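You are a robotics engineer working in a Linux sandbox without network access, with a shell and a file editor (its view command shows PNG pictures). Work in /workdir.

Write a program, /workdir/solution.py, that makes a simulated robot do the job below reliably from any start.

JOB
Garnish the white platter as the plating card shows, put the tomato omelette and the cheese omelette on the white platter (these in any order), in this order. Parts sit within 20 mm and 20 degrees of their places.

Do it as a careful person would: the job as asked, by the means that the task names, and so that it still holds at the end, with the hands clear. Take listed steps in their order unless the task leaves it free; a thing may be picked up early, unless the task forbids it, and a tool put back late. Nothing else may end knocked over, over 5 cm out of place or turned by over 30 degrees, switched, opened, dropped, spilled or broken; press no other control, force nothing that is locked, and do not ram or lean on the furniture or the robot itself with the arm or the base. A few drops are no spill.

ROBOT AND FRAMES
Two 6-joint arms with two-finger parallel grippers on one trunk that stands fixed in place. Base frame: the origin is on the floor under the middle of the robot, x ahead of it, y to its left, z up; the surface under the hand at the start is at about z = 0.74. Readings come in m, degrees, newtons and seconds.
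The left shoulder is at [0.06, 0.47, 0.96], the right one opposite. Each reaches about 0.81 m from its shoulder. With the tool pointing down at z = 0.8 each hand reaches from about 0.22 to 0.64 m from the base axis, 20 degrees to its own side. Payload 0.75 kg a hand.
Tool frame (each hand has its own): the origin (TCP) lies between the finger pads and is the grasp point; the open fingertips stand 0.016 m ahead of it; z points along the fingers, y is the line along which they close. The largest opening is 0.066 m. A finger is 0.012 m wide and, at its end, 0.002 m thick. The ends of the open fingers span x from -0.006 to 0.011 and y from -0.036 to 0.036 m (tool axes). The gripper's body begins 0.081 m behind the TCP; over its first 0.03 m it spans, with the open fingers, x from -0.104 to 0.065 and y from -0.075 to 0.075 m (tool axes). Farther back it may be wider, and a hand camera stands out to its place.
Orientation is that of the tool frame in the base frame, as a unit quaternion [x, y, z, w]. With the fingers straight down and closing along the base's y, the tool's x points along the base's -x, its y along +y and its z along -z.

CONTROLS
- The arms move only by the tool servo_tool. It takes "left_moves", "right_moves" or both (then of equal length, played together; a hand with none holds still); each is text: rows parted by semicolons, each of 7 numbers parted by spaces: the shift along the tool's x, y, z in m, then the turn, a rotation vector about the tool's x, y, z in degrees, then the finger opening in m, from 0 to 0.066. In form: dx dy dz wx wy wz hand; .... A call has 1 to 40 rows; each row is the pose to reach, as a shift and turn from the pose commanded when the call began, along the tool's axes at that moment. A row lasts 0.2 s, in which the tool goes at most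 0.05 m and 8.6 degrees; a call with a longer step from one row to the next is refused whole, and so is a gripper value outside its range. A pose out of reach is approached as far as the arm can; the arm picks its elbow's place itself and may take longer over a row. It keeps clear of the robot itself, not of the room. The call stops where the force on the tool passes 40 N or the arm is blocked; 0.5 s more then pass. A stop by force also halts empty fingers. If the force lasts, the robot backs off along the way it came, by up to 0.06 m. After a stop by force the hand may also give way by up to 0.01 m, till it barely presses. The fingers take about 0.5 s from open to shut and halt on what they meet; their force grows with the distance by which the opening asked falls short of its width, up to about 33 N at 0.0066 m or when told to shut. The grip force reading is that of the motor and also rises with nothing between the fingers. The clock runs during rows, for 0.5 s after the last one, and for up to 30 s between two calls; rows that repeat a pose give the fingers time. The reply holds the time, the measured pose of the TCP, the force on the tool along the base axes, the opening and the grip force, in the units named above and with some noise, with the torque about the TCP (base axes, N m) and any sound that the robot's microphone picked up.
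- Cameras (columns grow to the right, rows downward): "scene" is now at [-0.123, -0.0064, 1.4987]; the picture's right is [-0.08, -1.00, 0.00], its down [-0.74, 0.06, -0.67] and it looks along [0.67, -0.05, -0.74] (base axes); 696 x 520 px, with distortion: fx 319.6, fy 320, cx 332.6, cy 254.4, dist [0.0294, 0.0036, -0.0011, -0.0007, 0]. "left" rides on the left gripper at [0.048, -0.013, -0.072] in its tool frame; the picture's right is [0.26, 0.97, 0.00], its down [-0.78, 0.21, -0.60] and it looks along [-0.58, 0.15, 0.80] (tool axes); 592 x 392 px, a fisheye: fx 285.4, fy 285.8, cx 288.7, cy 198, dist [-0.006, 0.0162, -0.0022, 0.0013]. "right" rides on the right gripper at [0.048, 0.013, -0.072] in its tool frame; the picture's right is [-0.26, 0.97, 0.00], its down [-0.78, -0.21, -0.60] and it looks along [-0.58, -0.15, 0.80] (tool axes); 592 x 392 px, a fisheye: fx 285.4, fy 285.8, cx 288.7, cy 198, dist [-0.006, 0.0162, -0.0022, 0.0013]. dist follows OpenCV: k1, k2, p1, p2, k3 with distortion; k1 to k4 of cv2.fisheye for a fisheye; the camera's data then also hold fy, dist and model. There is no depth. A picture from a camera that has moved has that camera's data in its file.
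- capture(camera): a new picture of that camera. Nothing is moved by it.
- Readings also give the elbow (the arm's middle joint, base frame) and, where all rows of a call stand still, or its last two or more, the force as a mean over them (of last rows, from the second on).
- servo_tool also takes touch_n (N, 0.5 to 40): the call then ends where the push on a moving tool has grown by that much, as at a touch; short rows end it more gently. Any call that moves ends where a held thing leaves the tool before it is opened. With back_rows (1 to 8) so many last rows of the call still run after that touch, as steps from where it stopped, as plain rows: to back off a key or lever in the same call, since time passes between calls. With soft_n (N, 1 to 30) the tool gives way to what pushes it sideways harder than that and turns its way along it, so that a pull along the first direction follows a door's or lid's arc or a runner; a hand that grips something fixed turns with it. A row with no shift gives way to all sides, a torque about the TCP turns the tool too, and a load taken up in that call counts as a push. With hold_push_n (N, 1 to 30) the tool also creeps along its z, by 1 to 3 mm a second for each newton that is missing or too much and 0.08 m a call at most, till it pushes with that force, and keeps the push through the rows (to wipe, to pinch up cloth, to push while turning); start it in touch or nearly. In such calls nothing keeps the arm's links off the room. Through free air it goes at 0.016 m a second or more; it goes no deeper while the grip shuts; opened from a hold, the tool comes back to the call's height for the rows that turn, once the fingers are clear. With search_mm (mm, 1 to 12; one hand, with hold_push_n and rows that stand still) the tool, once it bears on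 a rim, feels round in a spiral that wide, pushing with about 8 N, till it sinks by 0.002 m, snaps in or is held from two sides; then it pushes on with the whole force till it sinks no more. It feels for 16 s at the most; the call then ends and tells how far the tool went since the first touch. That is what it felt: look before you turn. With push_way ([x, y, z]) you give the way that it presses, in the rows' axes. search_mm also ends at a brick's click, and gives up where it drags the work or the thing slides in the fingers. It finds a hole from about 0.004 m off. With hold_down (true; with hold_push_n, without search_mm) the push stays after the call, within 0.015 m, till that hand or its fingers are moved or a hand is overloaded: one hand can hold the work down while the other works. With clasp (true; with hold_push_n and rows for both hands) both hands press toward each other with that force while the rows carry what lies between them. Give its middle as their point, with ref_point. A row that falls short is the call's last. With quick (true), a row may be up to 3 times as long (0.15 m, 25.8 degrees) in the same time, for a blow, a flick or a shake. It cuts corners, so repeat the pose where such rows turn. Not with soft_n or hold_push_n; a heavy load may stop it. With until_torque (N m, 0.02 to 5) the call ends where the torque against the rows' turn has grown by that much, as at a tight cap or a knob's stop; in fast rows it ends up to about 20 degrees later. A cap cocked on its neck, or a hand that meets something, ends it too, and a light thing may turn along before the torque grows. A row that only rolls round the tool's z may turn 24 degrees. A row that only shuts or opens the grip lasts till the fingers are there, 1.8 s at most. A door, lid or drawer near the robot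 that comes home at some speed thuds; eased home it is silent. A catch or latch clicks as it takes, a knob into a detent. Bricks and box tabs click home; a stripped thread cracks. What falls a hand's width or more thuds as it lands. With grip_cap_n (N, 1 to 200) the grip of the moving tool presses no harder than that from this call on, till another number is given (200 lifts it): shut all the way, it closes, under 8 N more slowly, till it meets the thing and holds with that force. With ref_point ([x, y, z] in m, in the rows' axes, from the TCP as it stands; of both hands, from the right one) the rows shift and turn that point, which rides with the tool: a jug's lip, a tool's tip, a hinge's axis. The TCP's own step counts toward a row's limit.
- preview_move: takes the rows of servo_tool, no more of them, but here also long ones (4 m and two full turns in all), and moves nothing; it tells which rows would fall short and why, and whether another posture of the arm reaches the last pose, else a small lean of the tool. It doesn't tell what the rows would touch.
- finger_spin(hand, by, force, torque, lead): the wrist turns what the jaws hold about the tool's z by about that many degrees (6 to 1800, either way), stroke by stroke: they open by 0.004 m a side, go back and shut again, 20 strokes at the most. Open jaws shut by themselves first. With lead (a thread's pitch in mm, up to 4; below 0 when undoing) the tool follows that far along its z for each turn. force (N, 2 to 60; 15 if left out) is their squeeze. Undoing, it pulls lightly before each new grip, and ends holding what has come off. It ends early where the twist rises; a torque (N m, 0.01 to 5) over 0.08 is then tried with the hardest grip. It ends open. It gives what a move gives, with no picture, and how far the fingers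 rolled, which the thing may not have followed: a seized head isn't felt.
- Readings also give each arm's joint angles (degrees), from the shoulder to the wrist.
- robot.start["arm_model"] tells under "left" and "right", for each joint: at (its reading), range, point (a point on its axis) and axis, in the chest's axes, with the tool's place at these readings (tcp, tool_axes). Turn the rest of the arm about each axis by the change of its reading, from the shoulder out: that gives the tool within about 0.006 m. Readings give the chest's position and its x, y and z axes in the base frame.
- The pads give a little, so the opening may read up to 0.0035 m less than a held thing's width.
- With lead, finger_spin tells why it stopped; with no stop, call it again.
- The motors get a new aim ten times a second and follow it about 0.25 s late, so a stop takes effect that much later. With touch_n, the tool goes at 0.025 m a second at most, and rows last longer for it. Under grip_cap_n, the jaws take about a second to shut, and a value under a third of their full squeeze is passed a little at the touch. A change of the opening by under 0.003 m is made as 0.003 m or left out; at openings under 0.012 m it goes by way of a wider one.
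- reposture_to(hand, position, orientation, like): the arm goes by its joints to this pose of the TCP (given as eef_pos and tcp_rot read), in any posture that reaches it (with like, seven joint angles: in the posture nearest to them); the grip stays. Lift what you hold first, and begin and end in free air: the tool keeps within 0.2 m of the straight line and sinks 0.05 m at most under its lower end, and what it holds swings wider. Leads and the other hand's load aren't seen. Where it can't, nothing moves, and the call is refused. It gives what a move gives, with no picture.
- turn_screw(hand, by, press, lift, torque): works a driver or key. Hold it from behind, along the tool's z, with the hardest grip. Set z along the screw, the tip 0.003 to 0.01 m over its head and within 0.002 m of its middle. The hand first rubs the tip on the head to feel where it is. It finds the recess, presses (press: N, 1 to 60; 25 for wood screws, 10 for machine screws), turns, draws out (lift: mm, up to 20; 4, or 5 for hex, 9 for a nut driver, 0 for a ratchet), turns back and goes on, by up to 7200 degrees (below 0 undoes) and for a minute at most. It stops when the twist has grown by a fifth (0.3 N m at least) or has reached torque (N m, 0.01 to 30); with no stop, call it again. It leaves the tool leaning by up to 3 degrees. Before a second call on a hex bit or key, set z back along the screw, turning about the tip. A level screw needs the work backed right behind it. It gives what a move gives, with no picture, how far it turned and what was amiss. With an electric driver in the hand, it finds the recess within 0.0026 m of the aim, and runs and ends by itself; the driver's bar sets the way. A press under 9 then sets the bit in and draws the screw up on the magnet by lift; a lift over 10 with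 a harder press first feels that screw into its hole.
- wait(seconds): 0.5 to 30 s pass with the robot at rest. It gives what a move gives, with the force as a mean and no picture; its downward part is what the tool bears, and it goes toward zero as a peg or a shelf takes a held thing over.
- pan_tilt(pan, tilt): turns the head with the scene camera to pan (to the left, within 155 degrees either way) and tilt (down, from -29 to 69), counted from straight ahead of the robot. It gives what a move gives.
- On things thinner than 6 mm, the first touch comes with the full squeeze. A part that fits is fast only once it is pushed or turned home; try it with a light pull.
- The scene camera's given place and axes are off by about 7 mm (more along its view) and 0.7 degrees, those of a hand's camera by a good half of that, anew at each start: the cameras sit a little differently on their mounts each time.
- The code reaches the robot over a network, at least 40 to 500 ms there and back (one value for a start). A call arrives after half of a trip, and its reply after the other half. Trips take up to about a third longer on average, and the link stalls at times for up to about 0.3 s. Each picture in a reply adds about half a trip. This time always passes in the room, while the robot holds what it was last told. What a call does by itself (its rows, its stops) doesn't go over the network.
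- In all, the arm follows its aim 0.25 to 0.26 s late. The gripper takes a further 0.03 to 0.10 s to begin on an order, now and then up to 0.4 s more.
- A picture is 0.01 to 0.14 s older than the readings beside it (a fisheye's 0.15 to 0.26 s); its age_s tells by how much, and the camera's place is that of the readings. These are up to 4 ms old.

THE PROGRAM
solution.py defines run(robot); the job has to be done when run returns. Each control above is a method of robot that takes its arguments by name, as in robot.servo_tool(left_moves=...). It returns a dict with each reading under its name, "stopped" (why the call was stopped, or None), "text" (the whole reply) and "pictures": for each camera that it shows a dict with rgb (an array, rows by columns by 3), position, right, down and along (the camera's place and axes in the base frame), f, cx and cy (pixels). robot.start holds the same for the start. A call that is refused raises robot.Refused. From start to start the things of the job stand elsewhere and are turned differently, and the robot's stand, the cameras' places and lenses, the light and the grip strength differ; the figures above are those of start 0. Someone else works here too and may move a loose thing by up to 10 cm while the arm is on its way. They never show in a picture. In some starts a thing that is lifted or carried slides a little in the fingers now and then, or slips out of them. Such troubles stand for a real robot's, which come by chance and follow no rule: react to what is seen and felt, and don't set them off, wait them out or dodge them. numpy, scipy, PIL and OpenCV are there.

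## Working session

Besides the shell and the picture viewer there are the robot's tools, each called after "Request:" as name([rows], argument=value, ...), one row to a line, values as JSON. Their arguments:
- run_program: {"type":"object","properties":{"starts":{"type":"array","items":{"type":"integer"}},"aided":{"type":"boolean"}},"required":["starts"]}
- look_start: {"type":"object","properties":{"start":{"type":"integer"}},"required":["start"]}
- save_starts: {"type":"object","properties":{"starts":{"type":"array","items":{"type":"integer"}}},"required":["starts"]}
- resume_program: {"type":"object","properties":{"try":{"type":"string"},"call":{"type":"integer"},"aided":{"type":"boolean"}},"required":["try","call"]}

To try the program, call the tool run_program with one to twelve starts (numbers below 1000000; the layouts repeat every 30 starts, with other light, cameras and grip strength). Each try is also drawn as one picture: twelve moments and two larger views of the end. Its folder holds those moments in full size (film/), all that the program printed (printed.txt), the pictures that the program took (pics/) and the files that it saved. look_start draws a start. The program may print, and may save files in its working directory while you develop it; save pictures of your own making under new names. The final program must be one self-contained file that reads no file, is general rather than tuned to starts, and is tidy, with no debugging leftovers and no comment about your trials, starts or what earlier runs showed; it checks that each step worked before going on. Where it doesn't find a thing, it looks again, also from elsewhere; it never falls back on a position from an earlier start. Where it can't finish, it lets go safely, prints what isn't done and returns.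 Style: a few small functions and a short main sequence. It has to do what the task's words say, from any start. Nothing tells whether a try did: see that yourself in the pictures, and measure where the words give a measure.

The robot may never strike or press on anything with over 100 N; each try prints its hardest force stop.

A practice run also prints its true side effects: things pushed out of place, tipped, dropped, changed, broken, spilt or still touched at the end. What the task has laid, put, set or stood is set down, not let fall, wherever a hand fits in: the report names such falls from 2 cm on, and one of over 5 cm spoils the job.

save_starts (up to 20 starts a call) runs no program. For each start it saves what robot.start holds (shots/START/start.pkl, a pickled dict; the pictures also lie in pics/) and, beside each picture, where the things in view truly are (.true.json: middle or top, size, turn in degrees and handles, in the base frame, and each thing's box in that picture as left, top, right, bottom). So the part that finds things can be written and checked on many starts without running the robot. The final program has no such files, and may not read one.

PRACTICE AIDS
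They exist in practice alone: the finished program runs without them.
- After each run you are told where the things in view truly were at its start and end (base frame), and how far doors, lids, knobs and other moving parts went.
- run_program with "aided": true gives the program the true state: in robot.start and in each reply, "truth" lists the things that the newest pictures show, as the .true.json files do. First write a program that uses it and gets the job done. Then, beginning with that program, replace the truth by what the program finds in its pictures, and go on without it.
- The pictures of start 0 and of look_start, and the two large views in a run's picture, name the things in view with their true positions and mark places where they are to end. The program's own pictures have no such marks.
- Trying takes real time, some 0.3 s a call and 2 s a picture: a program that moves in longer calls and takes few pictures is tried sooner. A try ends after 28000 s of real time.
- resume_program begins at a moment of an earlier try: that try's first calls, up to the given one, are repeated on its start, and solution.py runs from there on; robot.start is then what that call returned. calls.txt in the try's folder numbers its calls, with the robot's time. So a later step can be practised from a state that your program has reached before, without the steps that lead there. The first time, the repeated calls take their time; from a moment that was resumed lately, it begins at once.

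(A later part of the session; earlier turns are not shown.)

```bash
cd /workdir/w && cat src/i_*.py; cat dev_tail.py; cat tr.sh; cat chk.py
```

```text
# ---------------------------------------------------------------- the job

TUCKS = ((0.044, 0.008), (0.034, 0.013))  # openings and depths at which the fingers follow a well's wall under an omelette
# Views for a survey: the thing looked at, a point on it, and the hand's distance, yaw and lean.
STATIONS = {
    "left": [("iron", -0.03, 0, 0.19, 0, 0), ("iron", 0, 0, 0.16, -60, 10), ("platter", 0, 0.03, 0.2, -30, 15),
             ("platter", -0.02, 0.03, 0.17, -95, 10), ("platter", 0.02, 0.06, 0.12, -55, 35), ("platter", 0, 0.12, 0.15, 25, 0)],
    "right": [("platter", 0.02, 0.03, 0.13, 55, 35), ("platter", 0, -0.06, 0.19, 15, -10), ("board", 0.13, 0.17, 0.17, 35, 15),
              ("board", 0.25, -0.02, 0.17, 5, 20), ("board", 0.17, -0.13, 0.17, -20, 10), ("board", 0.13, -0.02, 0.2, 0, 5),
              ("board", 0, -0.05, 0.19, 75, 0), ("board", 0.02, 0, 0.2, 0, 0), ("board", 0, 0.03, 0.19, -70, 0),
              ("board", -0.05, -0.13, 0.17, -20, 0), ("board", -0.11, 0, 0.2, 0, -5)]}


def survey(world):
    """Look over the whole table, from other angles each time, and find everything afresh."""
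    swing = (0, 12, -12)[world.surveys % 3]
    world.surveys += 1
    make_way(world, None)
    world.robot.pan_tilt(pan=swing / 2 - 10, tilt=52)
    overview = View(world.robot.capture(camera="scene")["pictures"]["scene"])
    world.places, views = find_landmarks(overview), []
    for hand in world.hands:
        own = [look_at(hand, world, apply(getattr(world, name), [[x, y, 0]])[0], distance, yaw + swing, lean)
               for name, x, y, distance, yaw, lean in STATIONS[hand.side]]
        hand.fingers = View(dict(own[0].lens, rgb=np.max([view.lens["rgb"] for view in own], 0)))
        views += own
    calibrate(world, world.hands, overview, views, (40, 30, 20, 14, 10, 6, 4, 3))
    find_parts(world, [overview] + views)


def refit(part, views):
    """A part fitted anew close to where it is thought to be."""
    return fit_part(part.kind, part.frame, views, (0.003, 0.003, 0.001, 0.01, 0.01, 3), (12, 8, 5, 4))


def inspect(world, part, neighbours):
    """Look at a part closely from several sides. Returns whether it and those neighbours that show are still there."""
    hand = min(world.hands, key=lambda hand: length(part.centre - hand.shoulder) + 0.3 * length(part.centre - hand.tool[:3, 3]))
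    bearing = np.degrees(np.arctan2(*(part.centre - hand.shoulder)[1::-1]))
    looks = [(0.085, -35, 20)] + [(0.07, 0, 35)] * (part.kind is MUSHROOM) + [(0.06, 35, 10)]
    views = [look_at(hand, world, part.centre, distance, bearing + yaw, lean) for distance, yaw, lean in looks]
    seen = locate(part.kind, part.frame, views, Relief(world, without=part))
    if min(outline_score(part.kind, seen.frame, [view]) for view in views) < 0.45:
        return False
    part.frame, part.score = seen.frame, seen.score
    shown = [other for other in neighbours if views[-1].look_up(views[-1].outline(other.kind, other.frame)[0])[1].mean() > 0.8]
    return all(refit(other, views[-1:]).score > 0.3 for other in shown)


def in_place(world, part, step):
    kind, shift = step[0], np.linalg.inv(on_platter(world, *step)) @ part.frame
    level = abs(shift[2, 2]) if kind is TOAST else shift[2, 2]
    facing = shift[1, 1] if kind is TOAST else 1
    near = length(shift[:2, 3]) < (0.03 if kind is OMELETTE else 0.014) and abs(shift[2, 3]) < 0.007
    return part.kind is kind and near and min(level, facing) > np.cos(np.radians(15))


def holds(hand, transfer):
    return hand.grip == 0 and transfer.width / 5 < hand.opening < transfer.width + 0.007


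def pick_up(world, part, transfer):
    """Hover over the part, aim once more, go down and grip it. Returns whether the hand has lifted it."""
    hand, hover = transfer.hand, retreat(transfer.pick, 0.035)
    make_way(world, hand)
    hand.grip = transfer.pick_opening
    if not (travel(hand, Relief(world), hover) and hand.settle(hover)):
        return False
    seen = refit(part, [hand.look()])
    target = seen.frame @ np.linalg.inv(part.frame) @ transfer.pick
    if seen.score < 0.4 or length(seen.centre - part.centre) > 0.007:
        return False
    if hand.settle(retreat(target, 0.007)) and hand.settle(target):
        for opening, depth in TUCKS * (part.kind is OMELETTE):
            hand.set_grip(opening)
            hand.settle(lifted(target, -depth))
        hand.set_grip(0)
    if not holds(hand, transfer):
        hand.set_grip(transfer.pick_opening)
    hand.move(hover, pace=0.012)
    return holds(hand, transfer)


def put_down(world, part, transfer):
    """Carry the part over, lower it until it rests, and let go."""
    hand, hover = transfer.hand, retreat(transfer.place, 0.025)
    held = np.linalg.inv(transfer.pick) @ part.frame
    for gap in (0.018, 0.04):
        if not holds(hand, transfer) or travel(hand, Relief(world, without=part), hover, apply(held, part.kind.shape), gap):
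            break
    stops = [retreat(transfer.place, 0.007), lifted(transfer.place, -0.009 if part.kind is OMELETTE else -0.001)]
    upward = (transfer.place @ held)[:3, 2]
    if part.kind is MUSHROOM and upward[2] < 0.5:  # set down on its edge, it is rolled over toward its flat side
        stops.append(pose(-0.012 * upward - [0, 0, 0.001]) @ transfer.place)
    for stop in stops:
        if holds(hand, transfer):
            part.frame = transfer.goal
            hand.settle(stop)
    hand.set_grip(transfer.place_opening)
    hand.move(retreat(hand.tool, 0.05), pace=0.015)


def choose(world, step, failures):
    """The nearest part that is free for a step and has given the least trouble; None while one of its kind is lost."""
    parts = [part for part in world.parts if part.kind is step[0]]
    if len(parts) == sum(other[0] is step[0] for other in PLATING):
        goal = on_platter(world, *step)[:3, 3]
        spare = [part for part in parts if not any(in_place(world, part, other) for other in PLATING if other is not step)]
        return min(spare, key=lambda part: length(part.centre - goal) + sum(length(part.centre - spot) < 0.02 for spot in failures))


def serve(world, step):
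    """Bring a part to its place on the platter and see that it lies there. After any surprise, survey anew."""
    failures, surveys = [], world.surveys
    for _ in range(10):
        part = choose(world, step, failures)
        neighbours = [other for other in world.parts if part and world.surveys == surveys and length(other.centre - part.centre) < 0.15]
        if part and inspect(world, part, neighbours):
            if in_place(world, part, step):
                return
            transfer = plan(world, part, on_platter(world, *step))
            if np.isfinite(transfer.cost) and pick_up(world, part, transfer):
                put_down(world, part, transfer)
                continue
            failures.append(part.centre)
        if world.surveys == surveys + 5:
            break
        survey(world)
    raise Trouble(f"no {step[0].name} could be brought to its place")


def undone(world, steps):
    return [step for step in steps if not any(in_place(world, part, step) for part in world.parts)]


def run(robot):
    world = World(robot)
    try:
        survey(world)
        for steps in (GARNISH, GARNISH, PLATING, PLATING):
            if undone(world, steps):
                for step in undone(world, steps):
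                    serve(world, step)
                survey(world)
    except (Trouble, robot.Refused) as trouble:
        print("Stopped:", trouble)
    make_way(world, None)
    missing = [step[0].name for step in undone(world, PLATING)]
    print("Not in place: " + ", ".join(missing) if missing else "The platter is ready.")

# ---- dev recorder
import pickle as _pickle, traceback as _tb, time as _time
class _Rec:
    def __init__(s, robot): s._r=robot; s.start=robot.start; s.Refused=robot.Refused; s.log=[]
    def __getattr__(s, name):
        def call(**kw):
            r=getattr(s._r,name)(**kw)
            c=dict(r); c['pictures']={k:{a:b for a,b in v.items() if a!='rgb'} for k,v in r.get('pictures',{}).items()}
            if r.get('stopped'): _say('  STOPPED',r['stopped'])
            s.log.append((name,kw,c)); return r
        return call
NOTES=[]; _LINES=[]; _W={}
def _say(*a): _LINES.append('%4d '%len(REC.log)+' '.join(map(str,a)))
def _f(f): return '%s t%d y%d'%((f[:3,3]*1000).round().astype(int),np.degrees(np.arccos(np.clip(f[2,2],-1,1))),angles_of(f)[0])
def _state(w): return dict(places=w.places.copy(),scene=w.scene_errors.copy(),errors=[h.errors.copy() for h in w.hands],spatula=w.spatula,parts=[(p.kind.name,p.frame.copy(),p.score) for p in w.parts])
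def _wrap(name,after):
    fn=globals()[name]
    def g(*a,**k):
        n0=len(REC.log); w=[x for x in a if isinstance(x,World)]; before=_state(w[0]) if w else None; part=[x for x in a if isinstance(x,Part)]; pi=w[0].parts.index(part[0]) if w and part and part[0] in w[0].parts else None
        r=fn(*a,**k); NOTES.append((name,n0,len(REC.log),before,_state(w[0]) if w else None,pi)); after(r,*a,**k); return r
    globals()[name]=g
_wrap('survey',lambda r,w:_say('SURVEY',len(w.parts),w.places[0].round(4),' '.join('%s%.2f'%(p.kind.name[:3],p.score) for p in w.parts),'undone',len(undone(w,PLATING))))
_wrap('inspect',lambda r,w,p,n:_say('inspect',p.kind.name,r,'%.2f'%p.score,_f(p.frame)))
_wrap('plan',lambda t,w,p,g,*a:_say('  plan'+' thorough'*len(a),'NONE' if not np.isfinite(t.cost) else '%s c%.1f pick %s %s o%d | place %s o%d goal %s'%(t.hand.side[0],t.cost,(t.pick[:3,3]*1000).round().astype(int),angles_of(t.pick@DOWN).round().astype(int),t.pick_opening*1000,angles_of(t.place@DOWN).round().astype(int),t.place_opening*1000,_f(t.goal))))
_wrap('pick_up',lambda r,w,p,t:_say('  pick',r,'open %.1f width %.1f'%(t.hand.opening*1000,t.width*1000)))
_wrap('put_down',lambda r,w,p,t:_say('  put',p.frame is t.goal))
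_settle=Hand.settle
def _s(h,t):
    n=len(REC.log); r=_settle(h,t); _say('      settle',len(REC.log)-n,((h.tool[:3,3]-t[:3,3])*1000).round(1),'lead',((h.aim[:3,3]-h.reading[:3,3])*1000).round(1),'o%.1f'%(h.opening*1000)); return r
Hand.settle=_s
_refit=refit
def refit(p,views):
    import sys; r=_refit(p,views)
    if sys._getframe(1).f_code.co_name=='pick_up': _say('    hover %.2f'%r.score,((r.centre-p.centre)*1000).round(1))
    elif r.score<.5: _say('    neighbour %s %.2f'%(p.kind.name,r.score),_f(p.frame))
    return r
_run=run
def run(robot):
    rec=_Rec(robot); globals()['REC']=rec; t=_time.time()
    try: _run(rec)
    except Exception: print(_tb.format_exc()[-1200:])
    finally:
        st=dict(rec.start); _pickle.dump((st,rec.log,NOTES),open('log.pkl','wb')); open('trace.txt','w').write('\n'.join(_LINES)+'\n')
        print('calls',len(rec.log),{n:sum(x[0]==n for x in NOTES) for n in('survey','pick_up','put_down')},'%.0fs'%(_time.time()-t))
#!/bin/bash
for d in "$@"; do echo "== $d"; grep -v settle /workdir/runs/$d/trace.txt | grep -B${B:-0} -E "False|neighbour|NONE|STOPPED|thorough|SURVEY ([0-9]|1[0-2]) " | cut -c1-${W:-125} | head -${N:-14}; done
from rp import *
for d in sys.argv[1:]:
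    R=Run(d); T=[r for n,k,r in R.log if n=='capture' and k['camera']=='scene'][-1]['truth']
    pl=[x for x in T if x['name']=='white platter' and 'centre' in x][0]; F=on_table(*pl['centre'][:2],pl['yaw']+90); worst=0; odd=[]
    for kind,x,y,yaw in GARNISH:
        g=apply(F,[[x,y,0]])[0]; c=[t for t in T if TN.get(t['name']) is kind]
        t=min(c,key=lambda t:length(t['centre'][:2]-g[:2])); e=length(t['centre'][:2]-g[:2]); worst=max(worst,e)
        if t['tilt']>3: odd.append('%s tilt %d'%(kind.name,t['tilt']))
        if kind is TOAST and abs(wrap(t['yaw']-pl['yaw'],180))>8: odd.append('toast yaw %d'%wrap(t['yaw']-pl['yaw'],180))
    print(d,'worst %.0f mm'%(worst*1000),odd)
```

Request:
run_program(starts=[75,77,78,80,81,82,83,85,86,87,88,209], aided=true)

```text
start 75: the program ran to its end; ended at 922 s after 472 calls; force stops 0; side effects: none; picture: runs/023_start75/film.png
truly, at the start (base frame, m): white platter middle [0.41, -0.051, 0.748], turned -93.0 degrees; tomato slice middle [0.345, -0.336, 0.758], turned 119.0 degrees; tomato slice middle [0.273, -0.364, 0.746], turned -175.0 degrees; tomato slice middle [0.309, -0.476, 0.758], turned 0.0 degrees; tomato slice middle [0.424, -0.28, 0.758], turned 103.0 degrees; grilled mushroom middle [0.39, -0.497, 0.75], turned -103.0 degrees; grilled mushroom middle [0.571, -0.507, 0.75], turned 169.0 degrees; grilled mushroom middle [0.442, -0.52, 0.75], turned 83.0 degrees; toast triangle middle [0.682, -0.366, 0.747], turned -76.0 degrees; toast triangle middle [0.504, -0.338, 0.759], turned -160.0 degrees; blue relish pot middle [0.603, -0.383, 0.765], turned 134.0 degrees; parsley tuft middle [0.631, -0.482, 0.751], turned 74.0 degrees; tomato omelette middle [0.455, 0.296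, 0.787]; white platter top [0.41, -0.051, 0.746], turned -93.0 degrees; cheese omelette middle [0.455, 0.193, 0.788]; green garnish board middle [0.455, -0.375, 0.746], turned -90.0 degrees
truly, at the end (base frame, m): white platter middle [0.41, -0.051, 0.748], turned -93.0 degrees; tomato slice middle [0.442, 0.06, 0.752], turned 163.0 degrees; tomato slice middle [0.393, 0.063, 0.752], turned -153.0 degrees; tomato slice middle [0.343, 0.065, 0.752], turned -30.0 degrees; tomato slice middle [0.491, 0.058, 0.752], turned 76.0 degrees; grilled mushroom middle [0.39, -0.497, 0.75], turned -103.0 degrees; grilled mushroom middle [0.571, -0.507, 0.75], turned 169.0 degrees; grilled mushroom middle [0.442, -0.52, 0.75], turned 83.0 degrees; toast triangle middle [0.682, -0.366, 0.747], turned -76.0 degrees; toast triangle middle [0.485, -0.165, 0.754], turned 80.0 degrees; blue relish pot middle [0.542, -0.314, 0.765], turned 128.0 degrees; parsley tuft middle [0.631, -0.482, 0.751], turned 74.0 degrees; tomato omelette middle [0.455, 0.296, 0.787]; white platter top [0.41, -0.051, 0.746], turned -93.0 degrees; cheese omelette middle [0.455, 0.193, 0.788]; stoneware mixing bowl middle [0.42, 0.65, 0.945], turned 90.0 degrees
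truly, parts that move: omelette iron lid turns from 0 (shut) to 104 (open) degrees: 104 at the start, 104 to 104 on the way, 104 at the end
Stopped: no relish pot could be brought to its place
Not in place: toast triangle, toast triangle, relish pot, mushroom, mushroom, mushroom, parsley tuft, omelette, omelette
calls 472 {'survey': 7, 'pick_up': 7, 'put_down': 7} 826s

start 77: the program ran to its end; ended at 983 s after 538 calls; force stops 0; side effects: none; picture: runs/023_start77/film.png
truly, at the start (base frame, m): white platter middle [0.396, -0.068, 0.748], turned -89.0 degrees; tomato slice middle [0.279, -0.402, 0.753], turned -172.0 degrees; tomato slice middle [0.353, -0.376, 0.758], turned -88.0 degrees; tomato slice middle [0.355, -0.492, 0.754], turned 22.0 degrees; tomato slice middle [0.403, -0.307, 0.758], turned -70.0 degrees; grilled mushroom middle [0.543, -0.444, 0.762], turned 144.0 degrees; grilled mushroom middle [0.588, -0.229, 0.75], turned -173.0 degrees; grilled mushroom middle [0.283, -0.532, 0.75], turned 126.0 degrees; toast triangle middle [0.475, -0.33, 0.759], turned -82.0 degrees; toast triangle middle [0.646, -0.481, 0.747], turned -140.0 degrees; blue relish pot middle [0.514, -0.527, 0.753], turned -63.0 degrees; parsley tuft middle [0.626, -0.383, 0.757], turned 76.0 degrees; tomato omelette middle [0.455, 0.296, 0.787]; white platter top [0.396, -0.068, 0.746], turned -89.0 degrees; cheese omelette middle [0.455, 0.193, 0.788]; omelette iron lid middle [0.559, 0.245, 0.876], turned to 104.0 degrees (shut 0.0, open 104.0)
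truly, at the end (base frame, m): white platter middle [0.396, -0.068, 0.748], turned -89.0 degrees; tomato slice middle [0.37, 0.045, 0.752], turned -149.0 degrees; tomato slice middle [0.419, 0.045, 0.752], turned -120.0 degrees; tomato slice middle [0.318, 0.044, 0.752], turned 0.0 degrees; tomato slice middle [0.471, 0.048, 0.752], turned -85.0 degrees; grilled mushroom middle [0.368, -0.183, 0.756], turned 143.0 degrees; grilled mushroom middle [0.411, -0.185, 0.756], turned 170.0 degrees; grilled mushroom middle [0.319, -0.184, 0.756], turned 125.0 degrees; toast triangle middle [0.476, -0.028, 0.753], turned 90.0 degrees; toast triangle middle [0.476, -0.108, 0.753], turned 91.0 degrees; blue relish pot middle [0.468, -0.179, 0.759], turned -60.0 degrees; parsley tuft middle [0.313, -0.069, 0.757], turned 19.0 degrees; tomato omelette middle [0.392, -0.021, 0.757]; white platter top [0.396, -0.068, 0.746], turned -89.0 degrees; cheese omelette middle [0.385, -0.1, 0.758]; stoneware mixing bowl middle [0.42, 0.65, 0.945], turned 90.0 degrees
truly, parts that move: omelette iron lid turns from 0 (shut) to 104 (open) degrees: 104 at the start, 104 to 104 on the way, 104 at the end
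The platter is ready.
calls 538 {'survey': 4, 'pick_up': 13, 'put_down': 13} 748s

start 78: the program ran to its end; ended at 882 s after 473 calls; force stops 0; side effects: none; picture: runs/023_start78/film.png
truly, at the start (base frame, m): white platter middle [0.393, -0.051, 0.748], turned 94.0 degrees; tomato slice middle [0.299, -0.292, 0.758], turned -16.0 degrees; tomato slice middle [0.395, -0.422, 0.758], turned -132.0 degrees; tomato slice middle [0.295, -0.508, 0.746], turned -3.0 degrees; tomato slice middle [0.403, -0.307, 0.758], turned -70.0 degrees; grilled mushroom middle [0.618, -0.492, 0.754], turned -172.0 degrees; grilled mushroom middle [0.365, -0.544, 0.75], turned -140.0 degrees; grilled mushroom middle [0.306, -0.383, 0.762], turned 163.0 degrees; toast triangle middle [0.476, -0.33, 0.759], turned -82.0 degrees; toast triangle middle [0.573, -0.26, 0.756], turned -78.0 degrees; blue relish pot middle [0.489, -0.445, 0.765], turned 166.0 degrees; parsley tuft middle [0.448, -0.518, 0.751], turned 108.0 degrees; tomato omelette middle [0.455, 0.297, 0.787]; white platter top [0.393, -0.051, 0.746], turned 94.0 degrees; cheese omelette middle [0.455, 0.193, 0.788]; green garnish board middle [0.455, -0.375, 0.746], turned -90.0 degrees
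truly, at the end (base frame, m): white platter middle [0.393, -0.051, 0.748], turned 94.0 degrees; tomato slice middle [0.412, 0.064, 0.752], turned -69.0 degrees; tomato slice middle [0.363, 0.061, 0.752], turned -153.0 degrees; tomato slice middle [0.311, 0.056, 0.752], turned -44.0 degrees; tomato slice middle [0.462, 0.067, 0.752], turned -4.0 degrees; grilled mushroom middle [0.32, -0.172, 0.756], turned -103.0 degrees; grilled mushroom middle [0.37, -0.169, 0.756], turned -120.0 degrees; grilled mushroom middle [0.417, -0.166, 0.756], turned 168.0 degrees; toast triangle middle [0.474, -0.086, 0.753], turned 93.0 degrees; toast triangle middle [0.47, -0.005, 0.753], turned 93.0 degrees; blue relish pot middle [0.47, -0.159, 0.759], turned 157.0 degrees; parsley tuft middle [0.309, -0.057, 0.757], turned 70.0 degrees; tomato omelette middle [0.388, -0.008, 0.757]; white platter top [0.393, -0.051, 0.746], turned -86.0 degrees; cheese omelette middle [0.385, -0.082, 0.757]; stoneware mixing bowl middle [0.42, 0.65, 0.945], turned 90.0 degrees
truly, parts that move: omelette iron lid turns from 0 (shut) to 104 (open) degrees: 104 at the start, 104 to 104 on the way, 104 at the end
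The platter is ready.
calls 473 {'survey': 3, 'pick_up': 13, 'put_down': 13} 681s

start 80: the program ran to its end; ended at 984 s after 488 calls; force stops 0; side effects: none; picture: runs/023_start80/film.png
truly, at the start (base frame, m): white platter middle [0.411, -0.054, 0.748], turned -90.0 degrees; tomato slice middle [0.33, -0.305, 0.758], turned -90.0 degrees; tomato slice middle [0.476, -0.406, 0.758], turned 122.0 degrees; tomato slice middle [0.278, -0.459, 0.753], turned 66.0 degrees; tomato slice middle [0.406, -0.321, 0.758], turned -77.0 degrees; grilled mushroom middle [0.469, -0.507, 0.75], turned -162.0 degrees; grilled mushroom middle [0.306, -0.536, 0.75], turned 143.0 degrees; grilled mushroom middle [0.647, -0.464, 0.75], turned 90.0 degrees; toast triangle middle [0.468, -0.293, 0.759], turned -83.0 degrees; toast triangle middle [0.586, -0.516, 0.747], turned 75.0 degrees; blue relish pot middle [0.57, -0.41, 0.765], turned -42.0 degrees; parsley tuft middle [0.415, -0.502, 0.751], turned -4.0 degrees; tomato omelette middle [0.455, 0.296, 0.787]; white platter top [0.411, -0.054, 0.746], turned -90.0 degrees; cheese omelette middle [0.455, 0.193, 0.788]; green garnish board middle [0.455, -0.375, 0.746], turned -90.0 degrees
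truly, at the end (base frame, m): white platter middle [0.411, -0.052, 0.748], turned -90.0 degrees; tomato slice middle [0.436, 0.058, 0.752], turned -45.0 degrees; tomato slice middle [0.387, 0.059, 0.752], turned 125.0 degrees; tomato slice middle [0.336, 0.06, 0.752], turned 81.0 degrees; tomato slice middle [0.485, 0.06, 0.752], turned -5.0 degrees; grilled mushroom middle [0.429, -0.169, 0.756], turned 140.0 degrees; grilled mushroom middle [0.38, -0.171, 0.756], turned 150.0 degrees; grilled mushroom middle [0.33, -0.173, 0.756], turned 102.0 degrees; toast triangle middle [0.492, -0.014, 0.753], turned 89.0 degrees; toast triangle middle [0.489, -0.093, 0.753], turned 90.0 degrees; blue relish pot middle [0.482, -0.166, 0.759], turned -32.0 degrees; parsley tuft middle [0.327, -0.054, 0.757], turned -79.0 degrees; tomato omelette middle [0.408, -0.009, 0.757]; white platter top [0.411, -0.052, 0.746], turned -90.0 degrees; cheese omelette middle [0.401, -0.087, 0.757]; stoneware mixing bowl middle [0.42, 0.65, 0.945], turned 90.0 degrees
truly, parts that move: omelette iron lid turns from 0 (shut) to 104 (open) degrees: 104 at the start, 104 to 104 on the way, 104 at the end
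The platter is ready.
calls 488 {'survey': 3, 'pick_up': 13, 'put_down': 13} 717s

start 81: the program ran to its end; ended at 1211 s after 614 calls; force stops 0; side effects: none; picture: runs/023_start81/film.png
truly, at the start (base frame, m): white platter middle [0.407, -0.08, 0.748], turned -90.0 degrees; tomato slice middle [0.498, -0.29, 0.758], turned -24.0 degrees; tomato slice middle [0.28, -0.386, 0.753], turned 154.0 degrees; tomato slice middle [0.475, -0.569, 0.746], turned 71.0 degrees; tomato slice middle [0.564, -0.528, 0.746], turned 68.0 degrees; grilled mushroom middle [0.414, -0.343, 0.762], turned -11.0 degrees; grilled mushroom middle [0.483, -0.458, 0.762], turned -62.0 degrees; grilled mushroom middle [0.411, -0.524, 0.75], turned 68.0 degrees; toast triangle middle [0.318, -0.484, 0.754], turned -143.0 degrees; toast triangle middle [0.588, -0.296, 0.759], turned 105.0 degrees; blue relish pot middle [0.67, -0.418, 0.753], turned -103.0 degrees; parsley tuft middle [0.573, -0.195, 0.757], turned 29.0 degrees; tomato omelette middle [0.455, 0.296, 0.787]; white platter top [0.407, -0.08, 0.746], turned -90.0 degrees; cheese omelette middle [0.455, 0.193, 0.788]; green garnish board middle [0.454, -0.372, 0.746], turned -91.0 degrees
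truly, at the end (base frame, m): white platter middle [0.406, -0.08, 0.748], turned -90.0 degrees; tomato slice middle [0.481, 0.033, 0.752], turned -33.0 degrees; tomato slice middle [0.429, 0.032, 0.752], turned -157.0 degrees; tomato slice middle [0.33, 0.029, 0.752], turned 101.0 degrees; tomato slice middle [0.381, 0.032, 0.752], turned 67.0 degrees; grilled mushroom middle [0.425, -0.196, 0.756], turned -7.0 degrees; grilled mushroom middle [0.378, -0.196, 0.756], turned -49.0 degrees; grilled mushroom middle [0.329, -0.199, 0.756], turned 72.0 degrees; toast triangle middle [0.485, -0.123, 0.753], turned 88.0 degrees; toast triangle middle [0.484, -0.042, 0.753], turned 90.0 degrees; blue relish pot middle [0.48, -0.191, 0.759], turned -92.0 degrees; parsley tuft middle [0.327, -0.085, 0.757], turned 8.0 degrees; tomato omelette middle [0.403, -0.034, 0.757]; white platter top [0.406, -0.08, 0.746], turned -90.0 degrees; cheese omelette middle [0.398, -0.114, 0.757]; stoneware mixing bowl middle [0.42, 0.65, 0.945], turned 90.0 degrees
truly, parts that move: omelette iron lid turns from 0 (shut) to 104 (open) degrees: 104 at the start, 104 to 104 on the way, 104 at the end
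The platter is ready.
calls 614 {'survey': 5, 'pick_up': 15, 'put_down': 14} 873s

start 82: the program ran to its end; ended at 820 s after 497 calls; force stops 0; side effects: none; picture: runs/023_start82/film.png
truly, at the start (base frame, m): white platter middle [0.415, -0.053, 0.748], turned -89.0 degrees; tomato slice middle [0.686, -0.46, 0.746], turned -18.0 degrees; tomato slice middle [0.293, -0.537, 0.746], turned 135.0 degrees; tomato slice middle [0.547, -0.419, 0.758], turned -161.0 degrees; tomato slice middle [0.297, -0.348, 0.758], turned 74.0 degrees; grilled mushroom middle [0.593, -0.181, 0.755], turned 73.0 degrees; grilled mushroom middle [0.591, -0.53, 0.75], turned -122.0 degrees; grilled mushroom middle [0.53, -0.525, 0.75], turned -28.0 degrees; toast triangle middle [0.467, -0.374, 0.759], turned -91.0 degrees; toast triangle middle [0.423, -0.506, 0.747], turned -126.0 degrees; blue relish pot middle [0.665, -0.366, 0.753], turned -155.0 degrees; parsley tuft middle [0.351, -0.42, 0.763], turned -160.0 degrees; tomato omelette middle [0.455, 0.296, 0.787]; white platter top [0.415, -0.053, 0.746], turned -89.0 degrees; cheese omelette middle [0.455, 0.193, 0.788]; green garnish board middle [0.442, -0.357, 0.746], turned -84.0 degrees
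truly, at the end (base frame, m): white platter middle [0.415, -0.053, 0.748], turned -89.0 degrees; tomato slice middle [0.387, 0.059, 0.752], turned -18.0 degrees; tomato slice middle [0.339, 0.058, 0.752], turned 123.0 degrees; tomato slice middle [0.437, 0.06, 0.752], turned -142.0 degrees; tomato slice middle [0.489, 0.062, 0.752], turned 27.0 degrees; grilled mushroom middle [0.431, -0.171, 0.756], turned 8.0 degrees; grilled mushroom middle [0.339, -0.172, 0.756], turned -115.0 degrees; grilled mushroom middle [0.385, -0.172, 0.756], turned -17.0 degrees; toast triangle middle [0.493, -0.013, 0.753], turned 90.0 degrees; toast triangle middle [0.494, -0.093, 0.753], turned 91.0 degrees; blue relish pot middle [0.488, -0.164, 0.759], turned -147.0 degrees; parsley tuft middle [0.33, -0.058, 0.757], turned -167.0 degrees; tomato omelette middle [0.413, -0.009, 0.757]; white platter top [0.415, -0.053, 0.746], turned -89.0 degrees; cheese omelette middle [0.405, -0.087, 0.758]; stoneware mixing bowl middle [0.42, 0.65, 0.945], turned 90.0 degrees
truly, parts that move: omelette iron lid turns from 0 (shut) to 104 (open) degrees: 104 at the start, 104 to 104 on the way, 104 at the end
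The platter is ready.
calls 497 {'survey': 3, 'pick_up': 13, 'put_down': 13} 665s

start 83: the program ran to its end; ended at 1055 s after 632 calls; force stops 0; side effects: none; picture: runs/023_start83/film.png
truly, at the start (base frame, m): white platter middle [0.418, -0.07, 0.748], turned -90.0 degrees; tomato slice middle [0.314, -0.293, 0.758], turned 54.0 degrees; tomato slice middle [0.498, -0.551, 0.746], turned -118.0 degrees; tomato slice middle [0.299, -0.41, 0.758], turned -125.0 degrees; tomato slice middle [0.555, -0.323, 0.758], turned 2.0 degrees; grilled mushroom middle [0.413, -0.525, 0.75], turned 129.0 degrees; grilled mushroom middle [0.373, -0.42, 0.762], turned -102.0 degrees; grilled mushroom middle [0.306, -0.498, 0.75], turned -7.0 degrees; toast triangle middle [0.576, -0.52, 0.747], turned -102.0 degrees; toast triangle middle [0.596, -0.204, 0.751], turned -104.0 degrees; blue relish pot middle [0.656, -0.356, 0.753], turned 64.0 degrees; parsley tuft middle [0.612, -0.441, 0.763], turned -16.0 degrees; tomato omelette middle [0.455, 0.296, 0.787]; white platter top [0.418, -0.07, 0.746], turned -90.0 degrees; cheese omelette middle [0.455, 0.193, 0.788]; green garnish board middle [0.455, -0.375, 0.746], turned -90.0 degrees
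truly, at the end (base frame, m): white platter middle [0.418, -0.07, 0.748], turned -90.0 degrees; tomato slice middle [0.442, 0.044, 0.752], turned 103.0 degrees; tomato slice middle [0.342, 0.042, 0.752], turned -109.0 degrees; tomato slice middle [0.394, 0.043, 0.752], turned -162.0 degrees; tomato slice middle [0.49, 0.101, 0.76], turned -168.0 degrees; grilled mushroom middle [0.341, -0.187, 0.756], turned 112.0 degrees; grilled mushroom middle [0.434, -0.188, 0.756], turned -75.0 degrees; grilled mushroom middle [0.388, -0.187, 0.756], turned -66.0 degrees; toast triangle middle [0.497, -0.111, 0.753], turned 90.0 degrees; toast triangle middle [0.498, -0.03, 0.753], turned 90.0 degrees; blue relish pot middle [0.491, -0.182, 0.759], turned 54.0 degrees; parsley tuft middle [0.332, -0.073, 0.757], turned -28.0 degrees; tomato omelette middle [0.455, 0.296, 0.787]; white platter top [0.418, -0.07, 0.746], turned -90.0 degrees; cheese omelette middle [0.455, 0.193, 0.788]; stoneware mixing bowl middle [0.42, 0.65, 0.945], turned 90.0 degrees
truly, parts that move: omelette iron lid turns from 0 (shut) to 104 (open) degrees: 104 at the start, 104 to 104 on the way, 104 at the end
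Stopped: no tomato slice could be brought to its place
Not in place: tomato slice, tomato slice, tomato slice, toast triangle, toast triangle, relish pot, mushroom, mushroom, mushroom, parsley tuft, omelette, omelette
calls 632 {'survey': 2, 'pick_up': 21, 'put_down': 21} 760s

start 85: the program did not end by itself; ended at 57 s after 39 calls; force stops 0; side effects: none; picture: runs/023_start85/film.png
truly, at the start (base frame, m): white platter middle [0.402, -0.046, 0.748], turned -88.0 degrees; tomato slice middle [0.406, -0.308, 0.758], turned -126.0 degrees; tomato slice middle [0.463, -0.409, 0.758], turned 60.0 degrees; tomato slice middle [0.433, -0.54, 0.746], turned 130.0 degrees; tomato slice middle [0.34, -0.431, 0.758], turned 167.0 degrees; grilled mushroom middle [0.271, -0.347, 0.75], turned 83.0 degrees; grilled mushroom middle [0.547, -0.514, 0.75], turned -59.0 degrees; grilled mushroom middle [0.331, -0.509, 0.75], turned -77.0 degrees; toast triangle middle [0.476, -0.304, 0.759], turned -87.0 degrees; toast triangle middle [0.549, -0.377, 0.759], turned -17.0 degrees; blue relish pot middle [0.651, -0.419, 0.753], turned 1.0 degrees; parsley tuft middle [0.656, -0.361, 0.751], turned 96.0 degrees; tomato omelette middle [0.455, 0.296, 0.787]; white platter top [0.402, -0.046, 0.746], turned -88.0 degrees; cheese omelette middle [0.455, 0.193, 0.788]; omelette iron lid middle [0.559, 0.245, 0.876], turned to 104.0 degrees (shut 0.0, open 104.0)
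truly, at the end (base frame, m): white platter middle [0.402, -0.046, 0.748], turned -88.0 degrees; tomato slice middle [0.406, -0.308, 0.758], turned -126.0 degrees; tomato slice middle [0.463, -0.409, 0.758], turned 60.0 degrees; tomato slice middle [0.433, -0.54, 0.746], turned 130.0 degrees; tomato slice middle [0.34, -0.431, 0.758], turned 167.0 degrees; grilled mushroom middle [0.271, -0.347, 0.75], turned 83.0 degrees; grilled mushroom middle [0.547, -0.514, 0.75], turned -59.0 degrees; grilled mushroom middle [0.331, -0.509, 0.75], turned -77.0 degrees; toast triangle middle [0.476, -0.304, 0.759], turned -87.0 degrees; toast triangle middle [0.549, -0.377, 0.759], turned -17.0 degrees; blue relish pot middle [0.651, -0.419, 0.753], turned 1.0 degrees; parsley tuft middle [0.656, -0.361, 0.751], turned 96.0 degrees; tomato omelette middle [0.455, 0.296, 0.787]; white platter top [0.402, -0.046, 0.746], turned -88.0 degrees; cheese omelette middle [0.455, 0.193, 0.788]; green garnish board middle [0.455, -0.375, 0.746], turned -90.0 degrees
truly, parts that move: omelette iron lid turns from 0 (shut) to 104 (open) degrees: 104 at the start, 104 to 104 on the way, 104 at the end

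start 86: the program ran to its end; ended at 1023 s after 544 calls; force stops 0; side effects: none; picture: runs/023_start86/film.png
truly, at the start (base frame, m): white platter middle [0.396, -0.074, 0.748], turned -91.0 degrees; tomato slice middle [0.386, -0.306, 0.758], turned -14.0 degrees; tomato slice middle [0.544, -0.437, 0.758], turned -107.0 degrees; tomato slice middle [0.35, -0.401, 0.758], turned 115.0 degrees; tomato slice middle [0.31, -0.554, 0.746], turned 46.0 degrees; grilled mushroom middle [0.406, -0.465, 0.762], turned 19.0 degrees; grilled mushroom middle [0.458, -0.511, 0.75], turned -2.0 degrees; grilled mushroom middle [0.479, -0.405, 0.762], turned 132.0 degrees; toast triangle middle [0.475, -0.33, 0.759], turned -82.0 degrees; toast triangle middle [0.552, -0.335, 0.759], turned 177.0 degrees; blue relish pot middle [0.624, -0.476, 0.761], turned 100.0 degrees; parsley tuft middle [0.681, -0.401, 0.751], turned -167.0 degrees; tomato omelette middle [0.455, 0.296, 0.787]; white platter top [0.396, -0.074, 0.746], turned -91.0 degrees; cheese omelette middle [0.455, 0.193, 0.788]; green garnish board middle [0.455, -0.375, 0.746], turned -90.0 degrees
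truly, at the end (base frame, m): white platter middle [0.396, -0.074, 0.748], turned -91.0 degrees; tomato slice middle [0.473, 0.039, 0.752], turned -31.0 degrees; tomato slice middle [0.372, 0.04, 0.752], turned -110.0 degrees; tomato slice middle [0.423, 0.04, 0.752], turned 88.0 degrees; tomato slice middle [0.322, 0.039, 0.752], turned 30.0 degrees; grilled mushroom middle [0.364, -0.188, 0.756], turned 30.0 degrees; grilled mushroom middle [0.314, -0.191, 0.756], turned -29.0 degrees; grilled mushroom middle [0.41, -0.191, 0.756], turned 133.0 degrees; toast triangle middle [0.476, -0.036, 0.753], turned 88.0 degrees; toast triangle middle [0.474, -0.118, 0.753], turned 89.0 degrees; blue relish pot middle [0.464, -0.187, 0.759], turned 118.0 degrees; parsley tuft middle [0.309, -0.072, 0.757], turned -179.0 degrees; tomato omelette middle [0.394, -0.028, 0.757]; white platter top [0.396, -0.074, 0.746], turned -91.0 degrees; cheese omelette middle [0.387, -0.105, 0.757]; stoneware mixing bowl middle [0.42, 0.65, 0.945], turned 90.0 degrees
truly, parts that move: omelette iron lid turns from 0 (shut) to 104 (open) degrees: 104 at the start, 104 to 104 on the way, 104 at the end
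The platter is ready.
calls 544 {'survey': 4, 'pick_up': 13, 'put_down': 13} 745s

start 87: the program ran to its end; ended at 913 s after 544 calls; force stops 0; side effects: none; picture: runs/023_start87/film.png
truly, at the start (base frame, m): white platter middle [0.406, -0.062, 0.748], turned -87.0 degrees; tomato slice middle [0.331, -0.275, 0.758], turned -92.0 degrees; tomato slice middle [0.359, -0.451, 0.758], turned -80.0 degrees; tomato slice middle [0.491, -0.525, 0.746], turned 156.0 degrees; tomato slice middle [0.32, -0.35, 0.758], turned -86.0 degrees; grilled mushroom middle [0.649, -0.348, 0.75], turned 163.0 degrees; grilled mushroom middle [0.299, -0.54, 0.75], turned 118.0 degrees; grilled mushroom middle [0.588, -0.241, 0.75], turned 92.0 degrees; toast triangle middle [0.469, -0.417, 0.759], turned -40.0 degrees; toast triangle middle [0.627, -0.506, 0.751], turned -86.0 degrees; blue relish pot middle [0.569, -0.314, 0.765], turned -164.0 degrees; parsley tuft middle [0.577, -0.417, 0.763], turned 179.0 degrees; tomato omelette middle [0.455, 0.296, 0.787]; white platter top [0.406, -0.062, 0.746], turned -87.0 degrees; cheese omelette middle [0.455, 0.193, 0.788]; green garnish board middle [0.455, -0.375, 0.746], turned -90.0 degrees
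truly, at the end (base frame, m): white platter middle [0.405, -0.062, 0.748], turned -87.0 degrees; tomato slice middle [0.475, 0.055, 0.752], turned -15.0 degrees; tomato slice middle [0.377, 0.052, 0.752], turned -95.0 degrees; tomato slice middle [0.325, 0.046, 0.752], turned 137.0 degrees; tomato slice middle [0.427, 0.053, 0.752], turned -127.0 degrees; grilled mushroom middle [0.38, -0.182, 0.756], turned 107.0 degrees; grilled mushroom middle [0.336, -0.181, 0.756], turned 103.0 degrees; grilled mushroom middle [0.427, -0.178, 0.756], turned 32.0 degrees; toast triangle middle [0.482, -0.017, 0.753], turned 92.0 degrees; toast triangle middle [0.488, -0.098, 0.753], turned 93.0 degrees; blue relish pot middle [0.481, -0.17, 0.759], turned -172.0 degrees; parsley tuft middle [0.321, -0.067, 0.757], turned 166.0 degrees; tomato omelette middle [0.399, -0.018, 0.757]; white platter top [0.405, -0.062, 0.746], turned -87.0 degrees; cheese omelette middle [0.396, -0.094, 0.758]; stoneware mixing bowl middle [0.42, 0.65, 0.945], turned 90.0 degrees
truly, parts that move: omelette iron lid turns from 0 (shut) to 104 (open) degrees: 104 at the start, 104 to 104 on the way, 104 at the end
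The platter is ready.
calls 544 {'survey': 4, 'pick_up': 14, 'put_down': 13} 736s

start 88: the program ran to its end; ended at 835 s after 512 calls; force stops 0; side effects: none; picture: runs/023_start88/film.png
truly, at the start (base frame, m): white platter middle [0.408, -0.058, 0.748], turned -86.0 degrees; tomato slice middle [0.357, -0.277, 0.758], turned -110.0 degrees; tomato slice middle [0.285, -0.404, 0.754], turned 166.0 degrees; tomato slice middle [0.306, -0.498, 0.753], turned -41.0 degrees; tomato slice middle [0.435, -0.42, 0.758], turned 17.0 degrees; grilled mushroom middle [0.515, -0.525, 0.75], turned 127.0 degrees; grilled mushroom middle [0.391, -0.515, 0.75], turned 132.0 degrees; grilled mushroom middle [0.527, -0.406, 0.762], turned 140.0 degrees; toast triangle middle [0.474, -0.281, 0.759], turned -168.0 degrees; toast triangle middle [0.603, -0.358, 0.759], turned 177.0 degrees; blue relish pot middle [0.603, -0.492, 0.761], turned -24.0 degrees; parsley tuft middle [0.606, -0.424, 0.763], turned 104.0 degrees; tomato omelette middle [0.455, 0.296, 0.787]; white platter top [0.408, -0.058, 0.746], turned -86.0 degrees; cheese omelette middle [0.455, 0.193, 0.788]; omelette iron lid middle [0.559, 0.245, 0.876], turned to 104.0 degrees (shut 0.0, open 104.0)
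truly, at the end (base frame, m): white platter middle [0.408, -0.057, 0.748], turned -86.0 degrees; tomato slice middle [0.475, 0.062, 0.752], turned -33.0 degrees; tomato slice middle [0.376, 0.054, 0.752], turned 91.0 degrees; tomato slice middle [0.328, 0.05, 0.752], turned -65.0 degrees; tomato slice middle [0.425, 0.058, 0.752], turned -2.0 degrees; grilled mushroom middle [0.337, -0.18, 0.756], turned 156.0 degrees; grilled mushroom middle [0.385, -0.175, 0.756], turned 91.0 degrees; grilled mushroom middle [0.433, -0.172, 0.756], turned 126.0 degrees; toast triangle middle [0.483, -0.013, 0.753], turned 93.0 degrees; toast triangle middle [0.491, -0.094, 0.753], turned 94.0 degrees; blue relish pot middle [0.486, -0.165, 0.759], turned -82.0 degrees; parsley tuft middle [0.322, -0.064, 0.757], turned 94.0 degrees; tomato omelette middle [0.404, -0.013, 0.757]; white platter top [0.408, -0.057, 0.746], turned -86.0 degrees; cheese omelette middle [0.4, -0.089, 0.758]; stoneware mixing bowl middle [0.42, 0.65, 0.945], turned 90.0 degrees
truly, parts that move: omelette iron lid turns from 0 (shut) to 104 (open) degrees: 104 at the start, 104 to 104 on the way, 104 at the end
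The platter is ready.
calls 512 {'survey': 3, 'pick_up': 13, 'put_down': 13} 681s

start 209: the program ran to its end; ended at 1075 s after 599 calls; force stops 0; side effects: none; picture: runs/023_start209/film.png
truly, at the start (base frame, m): white platter middle [0.457, -0.055, 0.748], turned -94.0 degrees; tomato slice middle [0.331, -0.414, 0.753], turned 4.0 degrees; tomato slice middle [0.422, -0.373, 0.758], turned 133.0 degrees; tomato slice middle [0.386, -0.484, 0.756], turned -68.0 degrees; tomato slice middle [0.614, -0.543, 0.746], turned 104.0 degrees; grilled mushroom middle [0.64, -0.146, 0.762], turned -91.0 degrees; grilled mushroom middle [0.537, -0.238, 0.752], turned 171.0 degrees; grilled mushroom middle [0.531, -0.497, 0.75], turned -163.0 degrees; toast triangle middle [0.549, -0.328, 0.759], turned -169.0 degrees; toast triangle middle [0.701, -0.416, 0.747], turned 86.0 degrees; blue relish pot middle [0.578, -0.43, 0.765], turned 176.0 degrees; parsley tuft middle [0.648, -0.299, 0.763], turned -70.0 degrees; tomato omelette middle [0.505, 0.296, 0.787]; white platter top [0.457, -0.055, 0.746], turned -94.0 degrees; cheese omelette middle [0.505, 0.193, 0.788]; green garnish board middle [0.505, -0.375, 0.746], turned -90.0 degrees
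truly, at the end (base frame, m): white platter middle [0.457, -0.055, 0.748], turned -94.0 degrees; tomato slice middle [0.49, 0.055, 0.752], turned -62.0 degrees; tomato slice middle [0.538, 0.053, 0.752], turned 93.0 degrees; tomato slice middle [0.438, 0.06, 0.752], turned 42.0 degrees; tomato slice middle [0.388, 0.062, 0.752], turned 115.0 degrees; grilled mushroom middle [0.417, -0.169, 0.756], turned -178.0 degrees; grilled mushroom middle [0.464, -0.175, 0.756], turned 98.0 degrees; grilled mushroom middle [0.372, -0.168, 0.756], turned 155.0 degrees; toast triangle middle [0.538, -0.019, 0.753], turned 86.0 degrees; toast triangle middle [0.534, -0.1, 0.753], turned 86.0 degrees; blue relish pot middle [0.52, -0.172, 0.759], turned 176.0 degrees; parsley tuft middle [0.374, -0.051, 0.757], turned -96.0 degrees; tomato omelette middle [0.457, -0.009, 0.757]; white platter top [0.457, -0.055, 0.746], turned -94.0 degrees; cheese omelette middle [0.446, -0.088, 0.758]; stoneware mixing bowl middle [0.47, 0.65, 0.945], turned 90.0 degrees
truly, parts that move: omelette iron lid turns from 0 (shut) to 104 (open) degrees: 104 at the start, 104 to 104 on the way, 104 at the end
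The platter is ready.
calls 599 {'survey': 3, 'pick_up': 15, 'put_down': 15} 792s
```

```bash
cd /workdir/w; for d in 023_start75 023_start83; do echo == $d; grep -v settle ../runs/$d/trace.txt | cut -c1-190 | head -70 | tail -52; done; ls ../runs/023_start85; cat ../runs/023_start85/printed.txt; tail -5 ../runs/023_start85/calls.txt | cut -c1-300
```

```text
== 023_start75
 105   pick True open 37.1 width 43.2
 112   put True
 116 inspect tomato slice True 0.89 [394  67 751] t0 y25
 120 inspect tomato slice True 0.96 [ 314 -474  759] t0 y0
 120   plan r c0.9 pick [ 314 -474  774] [59 16  0] o63 | place [27 16  0] o53 goal [343  68 752] t0 y27
 123     hover 1.03 [0.5 0.7 0. ]
 128   pick True open 36.5 width 43.2
 133   put True
 137 inspect tomato slice True 0.94 [345  68 751] t0 y29
 141 inspect toast triangle True 0.97 [ 509 -334  759] t0 y20
 141   plan r c3.6 pick [ 515 -332  770] [ 20 -16   0] o58 | place [-93 -24   0] o48 goal [495 -12 753] t0 y-92
 144     hover 0.98 [0.2 0.2 0.4]
 152   pick True open 37.7 width 38.5
 160   put True
 164 inspect toast triangle True 1.02 [494 -13 751] t0 y-92
 168 inspect toast triangle True 1.00 [ 688 -360  746] t0 y104
 168   plan thorough NONE
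 168   plan NONE
 206 SURVEY 13 [ 0.4099 -0.1202 -2.6973] rel1.06 par0.95 tom0.83 tom0.89 tom0.86 tom0.84 ome0.65 ome0.63 toa0.99 toa0.86 mus0.84 mus0.84 mus0.82 undone 13
 210 inspect toast triangle True 1.04 [496 -14 752] t0 y-92
 210   plan r c6.8 pick [495 -20 766] [73 16  0] o46 | place [73  8 -2] o49 goal [ 488 -164  753] t0 y-92
 216     hover 1.00 [-0.2  0.2 -0.5]
 225   pick True open 39.8 width 39.9
 234   put True
 238 inspect toast triangle True 1.01 [ 489 -162  753] t6 y-99
 242 inspect relish pot True 1.17 [ 609 -379  765] t0 y0
 242   plan r c0.0 pick [ 611 -377  781] [30  8  0] o66 | place [27  8  0] o60 goal [ 475 -235  760] t0 y27
 247     hover 1.29 [-0.2 -0.2  0.8]
 253   pick True open 48.6 width 50.0
 253   STOPPED stopped in row 7 (right hand): the held thing left the tool; the commanded pose is now the measured one
 257   put False
 261 inspect relish pot False 1.17 [ 609 -379  765] t0 y0
 299 SURVEY 13 [ 0.4124 -0.047  -2.7192] rel1.11 par0.91 tom0.89 tom0.84 tom0.86 tom0.81 ome0.75 ome0.79 toa0.95 toa0.81 mus0.88 mus0.87 mus0.87 undone 9
 303 inspect relish pot True 1.25 [ 547 -308  765] t0 y0
 303   plan thorough NONE
 303   plan NONE
 341 SURVEY 13 [ 0.4123 -0.0481 -2.7434] rel1.07 par0.95 tom0.91 tom0.83 tom0.91 tom0.83 ome0.68 ome0.72 toa0.91 toa0.85 mus0.87 mus0.83 mus0.85 undone 9
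 345 inspect relish pot True 1.25 [ 547 -310  765] t0 y1
 345   plan thorough NONE
 345   plan NONE
 383 SURVEY 13 [ 0.4141 -0.0494 -3.1206] rel0.97 par0.95 tom0.83 tom0.87 tom0.85 tom0.82 ome0.63 ome0.69 toa0.98 toa0.87 mus0.86 mus0.89 mus0.81 undone 9
 387 inspect relish pot True 1.26 [ 547 -311  765] t0 y0
 387   plan thorough NONE
 387   plan NONE
 425 SURVEY 13 [ 0.4123 -0.0474 -2.6948] rel1.09 par0.90 tom0.89 tom0.85 tom0.86 tom0.79 ome0.75 ome0.78 toa0.96 toa0.82 mus0.82 mus0.85 mus0.87 undone 9
 429 inspect relish pot True 1.26 [ 547 -309  765] t0 y1
 429   plan thorough NONE
 429   plan NONE
 467 SURVEY 13 [ 0.4125 -0.0486 -2.7247] rel1.09 par0.95 tom0.85 tom0.90 tom0.85 tom0.83 ome0.68 ome0.73 toa0.93 toa0.98 mus0.86 mus0.89 mus0.72 undone 9
 471 inspect relish pot True 1.27 [ 547 -310  765] t0 y0
 471   plan thorough NONE
 471   plan NONE
== 023_start83
 122 inspect tomato slice True 0.83 [397  42 752] t0 y34
 126 inspect tomato slice True 0.90 [ 499 -551  747] t0 y-8
 126   plan r c0.7 pick [ 500 -551  762] [22  8  0] o63 | place [30  8  0] o53 goal [343  41 752] t0 y30
 130     hover 1.01 [ 1.1  0.1 -0.9]
 138   pick True open 38.6 width 43.2
 145   put True
 149 inspect tomato slice True 0.88 [344  41 752] t0 y27
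 153 inspect toast triangle True 0.95 [ 598 -206  751] t17 y76
 153   plan r c5.7 pick [ 599 -205  763] [77 14  4] o58 | place [-90  -8   0] o48 goal [499 -31 753] t0 y-89
 156     hover 0.93 [-0.3  0.3 -0.7]
 164   pick True open 38.8 width 38.5
 175   put True
 179 inspect toast triangle True 0.90 [499 -31 752] t0 y-89
 183 inspect toast triangle True 0.92 [ 577 -521  748] t0 y77
 183   plan r c3.0 pick [ 577 -519  760] [78  8  0] o58 | place [-90   0   0] o48 goal [ 500 -111  753] t0 y-89
 187     hover 0.92 [ 0.7 -0.2 -0.3]
 192   pick True open 37.6 width 38.5
 202   put True
 206 inspect toast triangle True 0.94 [ 499 -112  752] t0 y-89
 210 inspect relish pot True 1.14 [ 656 -357  753] t0 y-4
 210   plan r c0.3 pick [ 658 -356  770] [41 24  0] o66 | place [30 24  0] o60 goal [ 490 -183  760] t0 y30
 216     hover 1.13 [ 0.1 -0.1 -0.2]
 224   pick True open 48.8 width 50.0
 230   put True
 234 inspect relish pot True 1.09 [ 493 -183  759] t0 y30
 240 inspect mushroom True 0.92 [ 374 -421  764] t0 y3
 240   plan r c0.9 pick [ 378 -420  773] [18  0  0] o53 | place [45  0  0] o43 goal [ 435 -189  756] t0 y45
 244     hover 0.92 [ 0.3  0.  -0.1]
 252   pick True open 31.6 width 33.6
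 258   put True
 264 inspect mushroom True 0.74 [ 436 -189  756] t0 y45
 270 inspect mushroom True 0.83 [ 308 -498  752] t0 y0
 270   plan r c1.4 pick [ 309 -494  761] [75  0  0] o53 | place [15  0  0] o43 goal [ 388 -189  756] t0 y15
 275     hover 0.92 [ 0.6 -0.1 -0.6]
 279   pick True open 31.2 width 33.6
 287   put True
 293 inspect mushroom True 0.82 [ 390 -187  756] t0 y16
 299 inspect mushroom True 0.79 [ 414 -526  752] t0 y1
 299   plan r c0.9 pick [ 417 -523  761] [46  0  0] o53 | place [30  0  0] o43 goal [ 341 -189  756] t0 y30
 304     hover 0.88 [ 0.7 -0.3 -0.2]
 311   pick True open 31.2 width 33.6
 318   put True
 324 inspect mushroom True 0.80 [ 343 -188  756] t0 y31
 328 inspect parsley tuft True 0.91 [ 613 -442  760] t0 y0
 328   plan r c0.5 pick [ 615 -441  772] [30  8  0] o51 | place [15  8  0] o41 goal [334 -72 757] t0 y15
 332     hover 0.90 [-0.1 -0.  -0.1]
 338   pick True open 33.4 width 31.0
 348   put True
 352 inspect parsley tuft True 0.93 [333 -75 757] t0 y16
 390 SURVEY 13 [ 0.4162 -0.0186  0.5358] rel0.75 par0.85 tom0.74 tom0.72 tom0.69 tom0.56 ome0.66 ome0.75 toa0.83 toa0.75 mus0.75 mus0.76 mus0.74 undone 13
 395 inspect tomato slice True 0.90 [492  41 753] t0 y-10
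 395   plan l c1.5 pick [491  42 767] [-26  24   0] o63 | place [46 24  0] o53 goal [490  95 752] t0 y45
calls.txt
film
film.png
pics
printed.txt
solution.py
35 52.9 s capture
36 55.4 s servo_tool
37 55.5 s capture
38 57.3 s servo_tool
39 57.4 s capture
```

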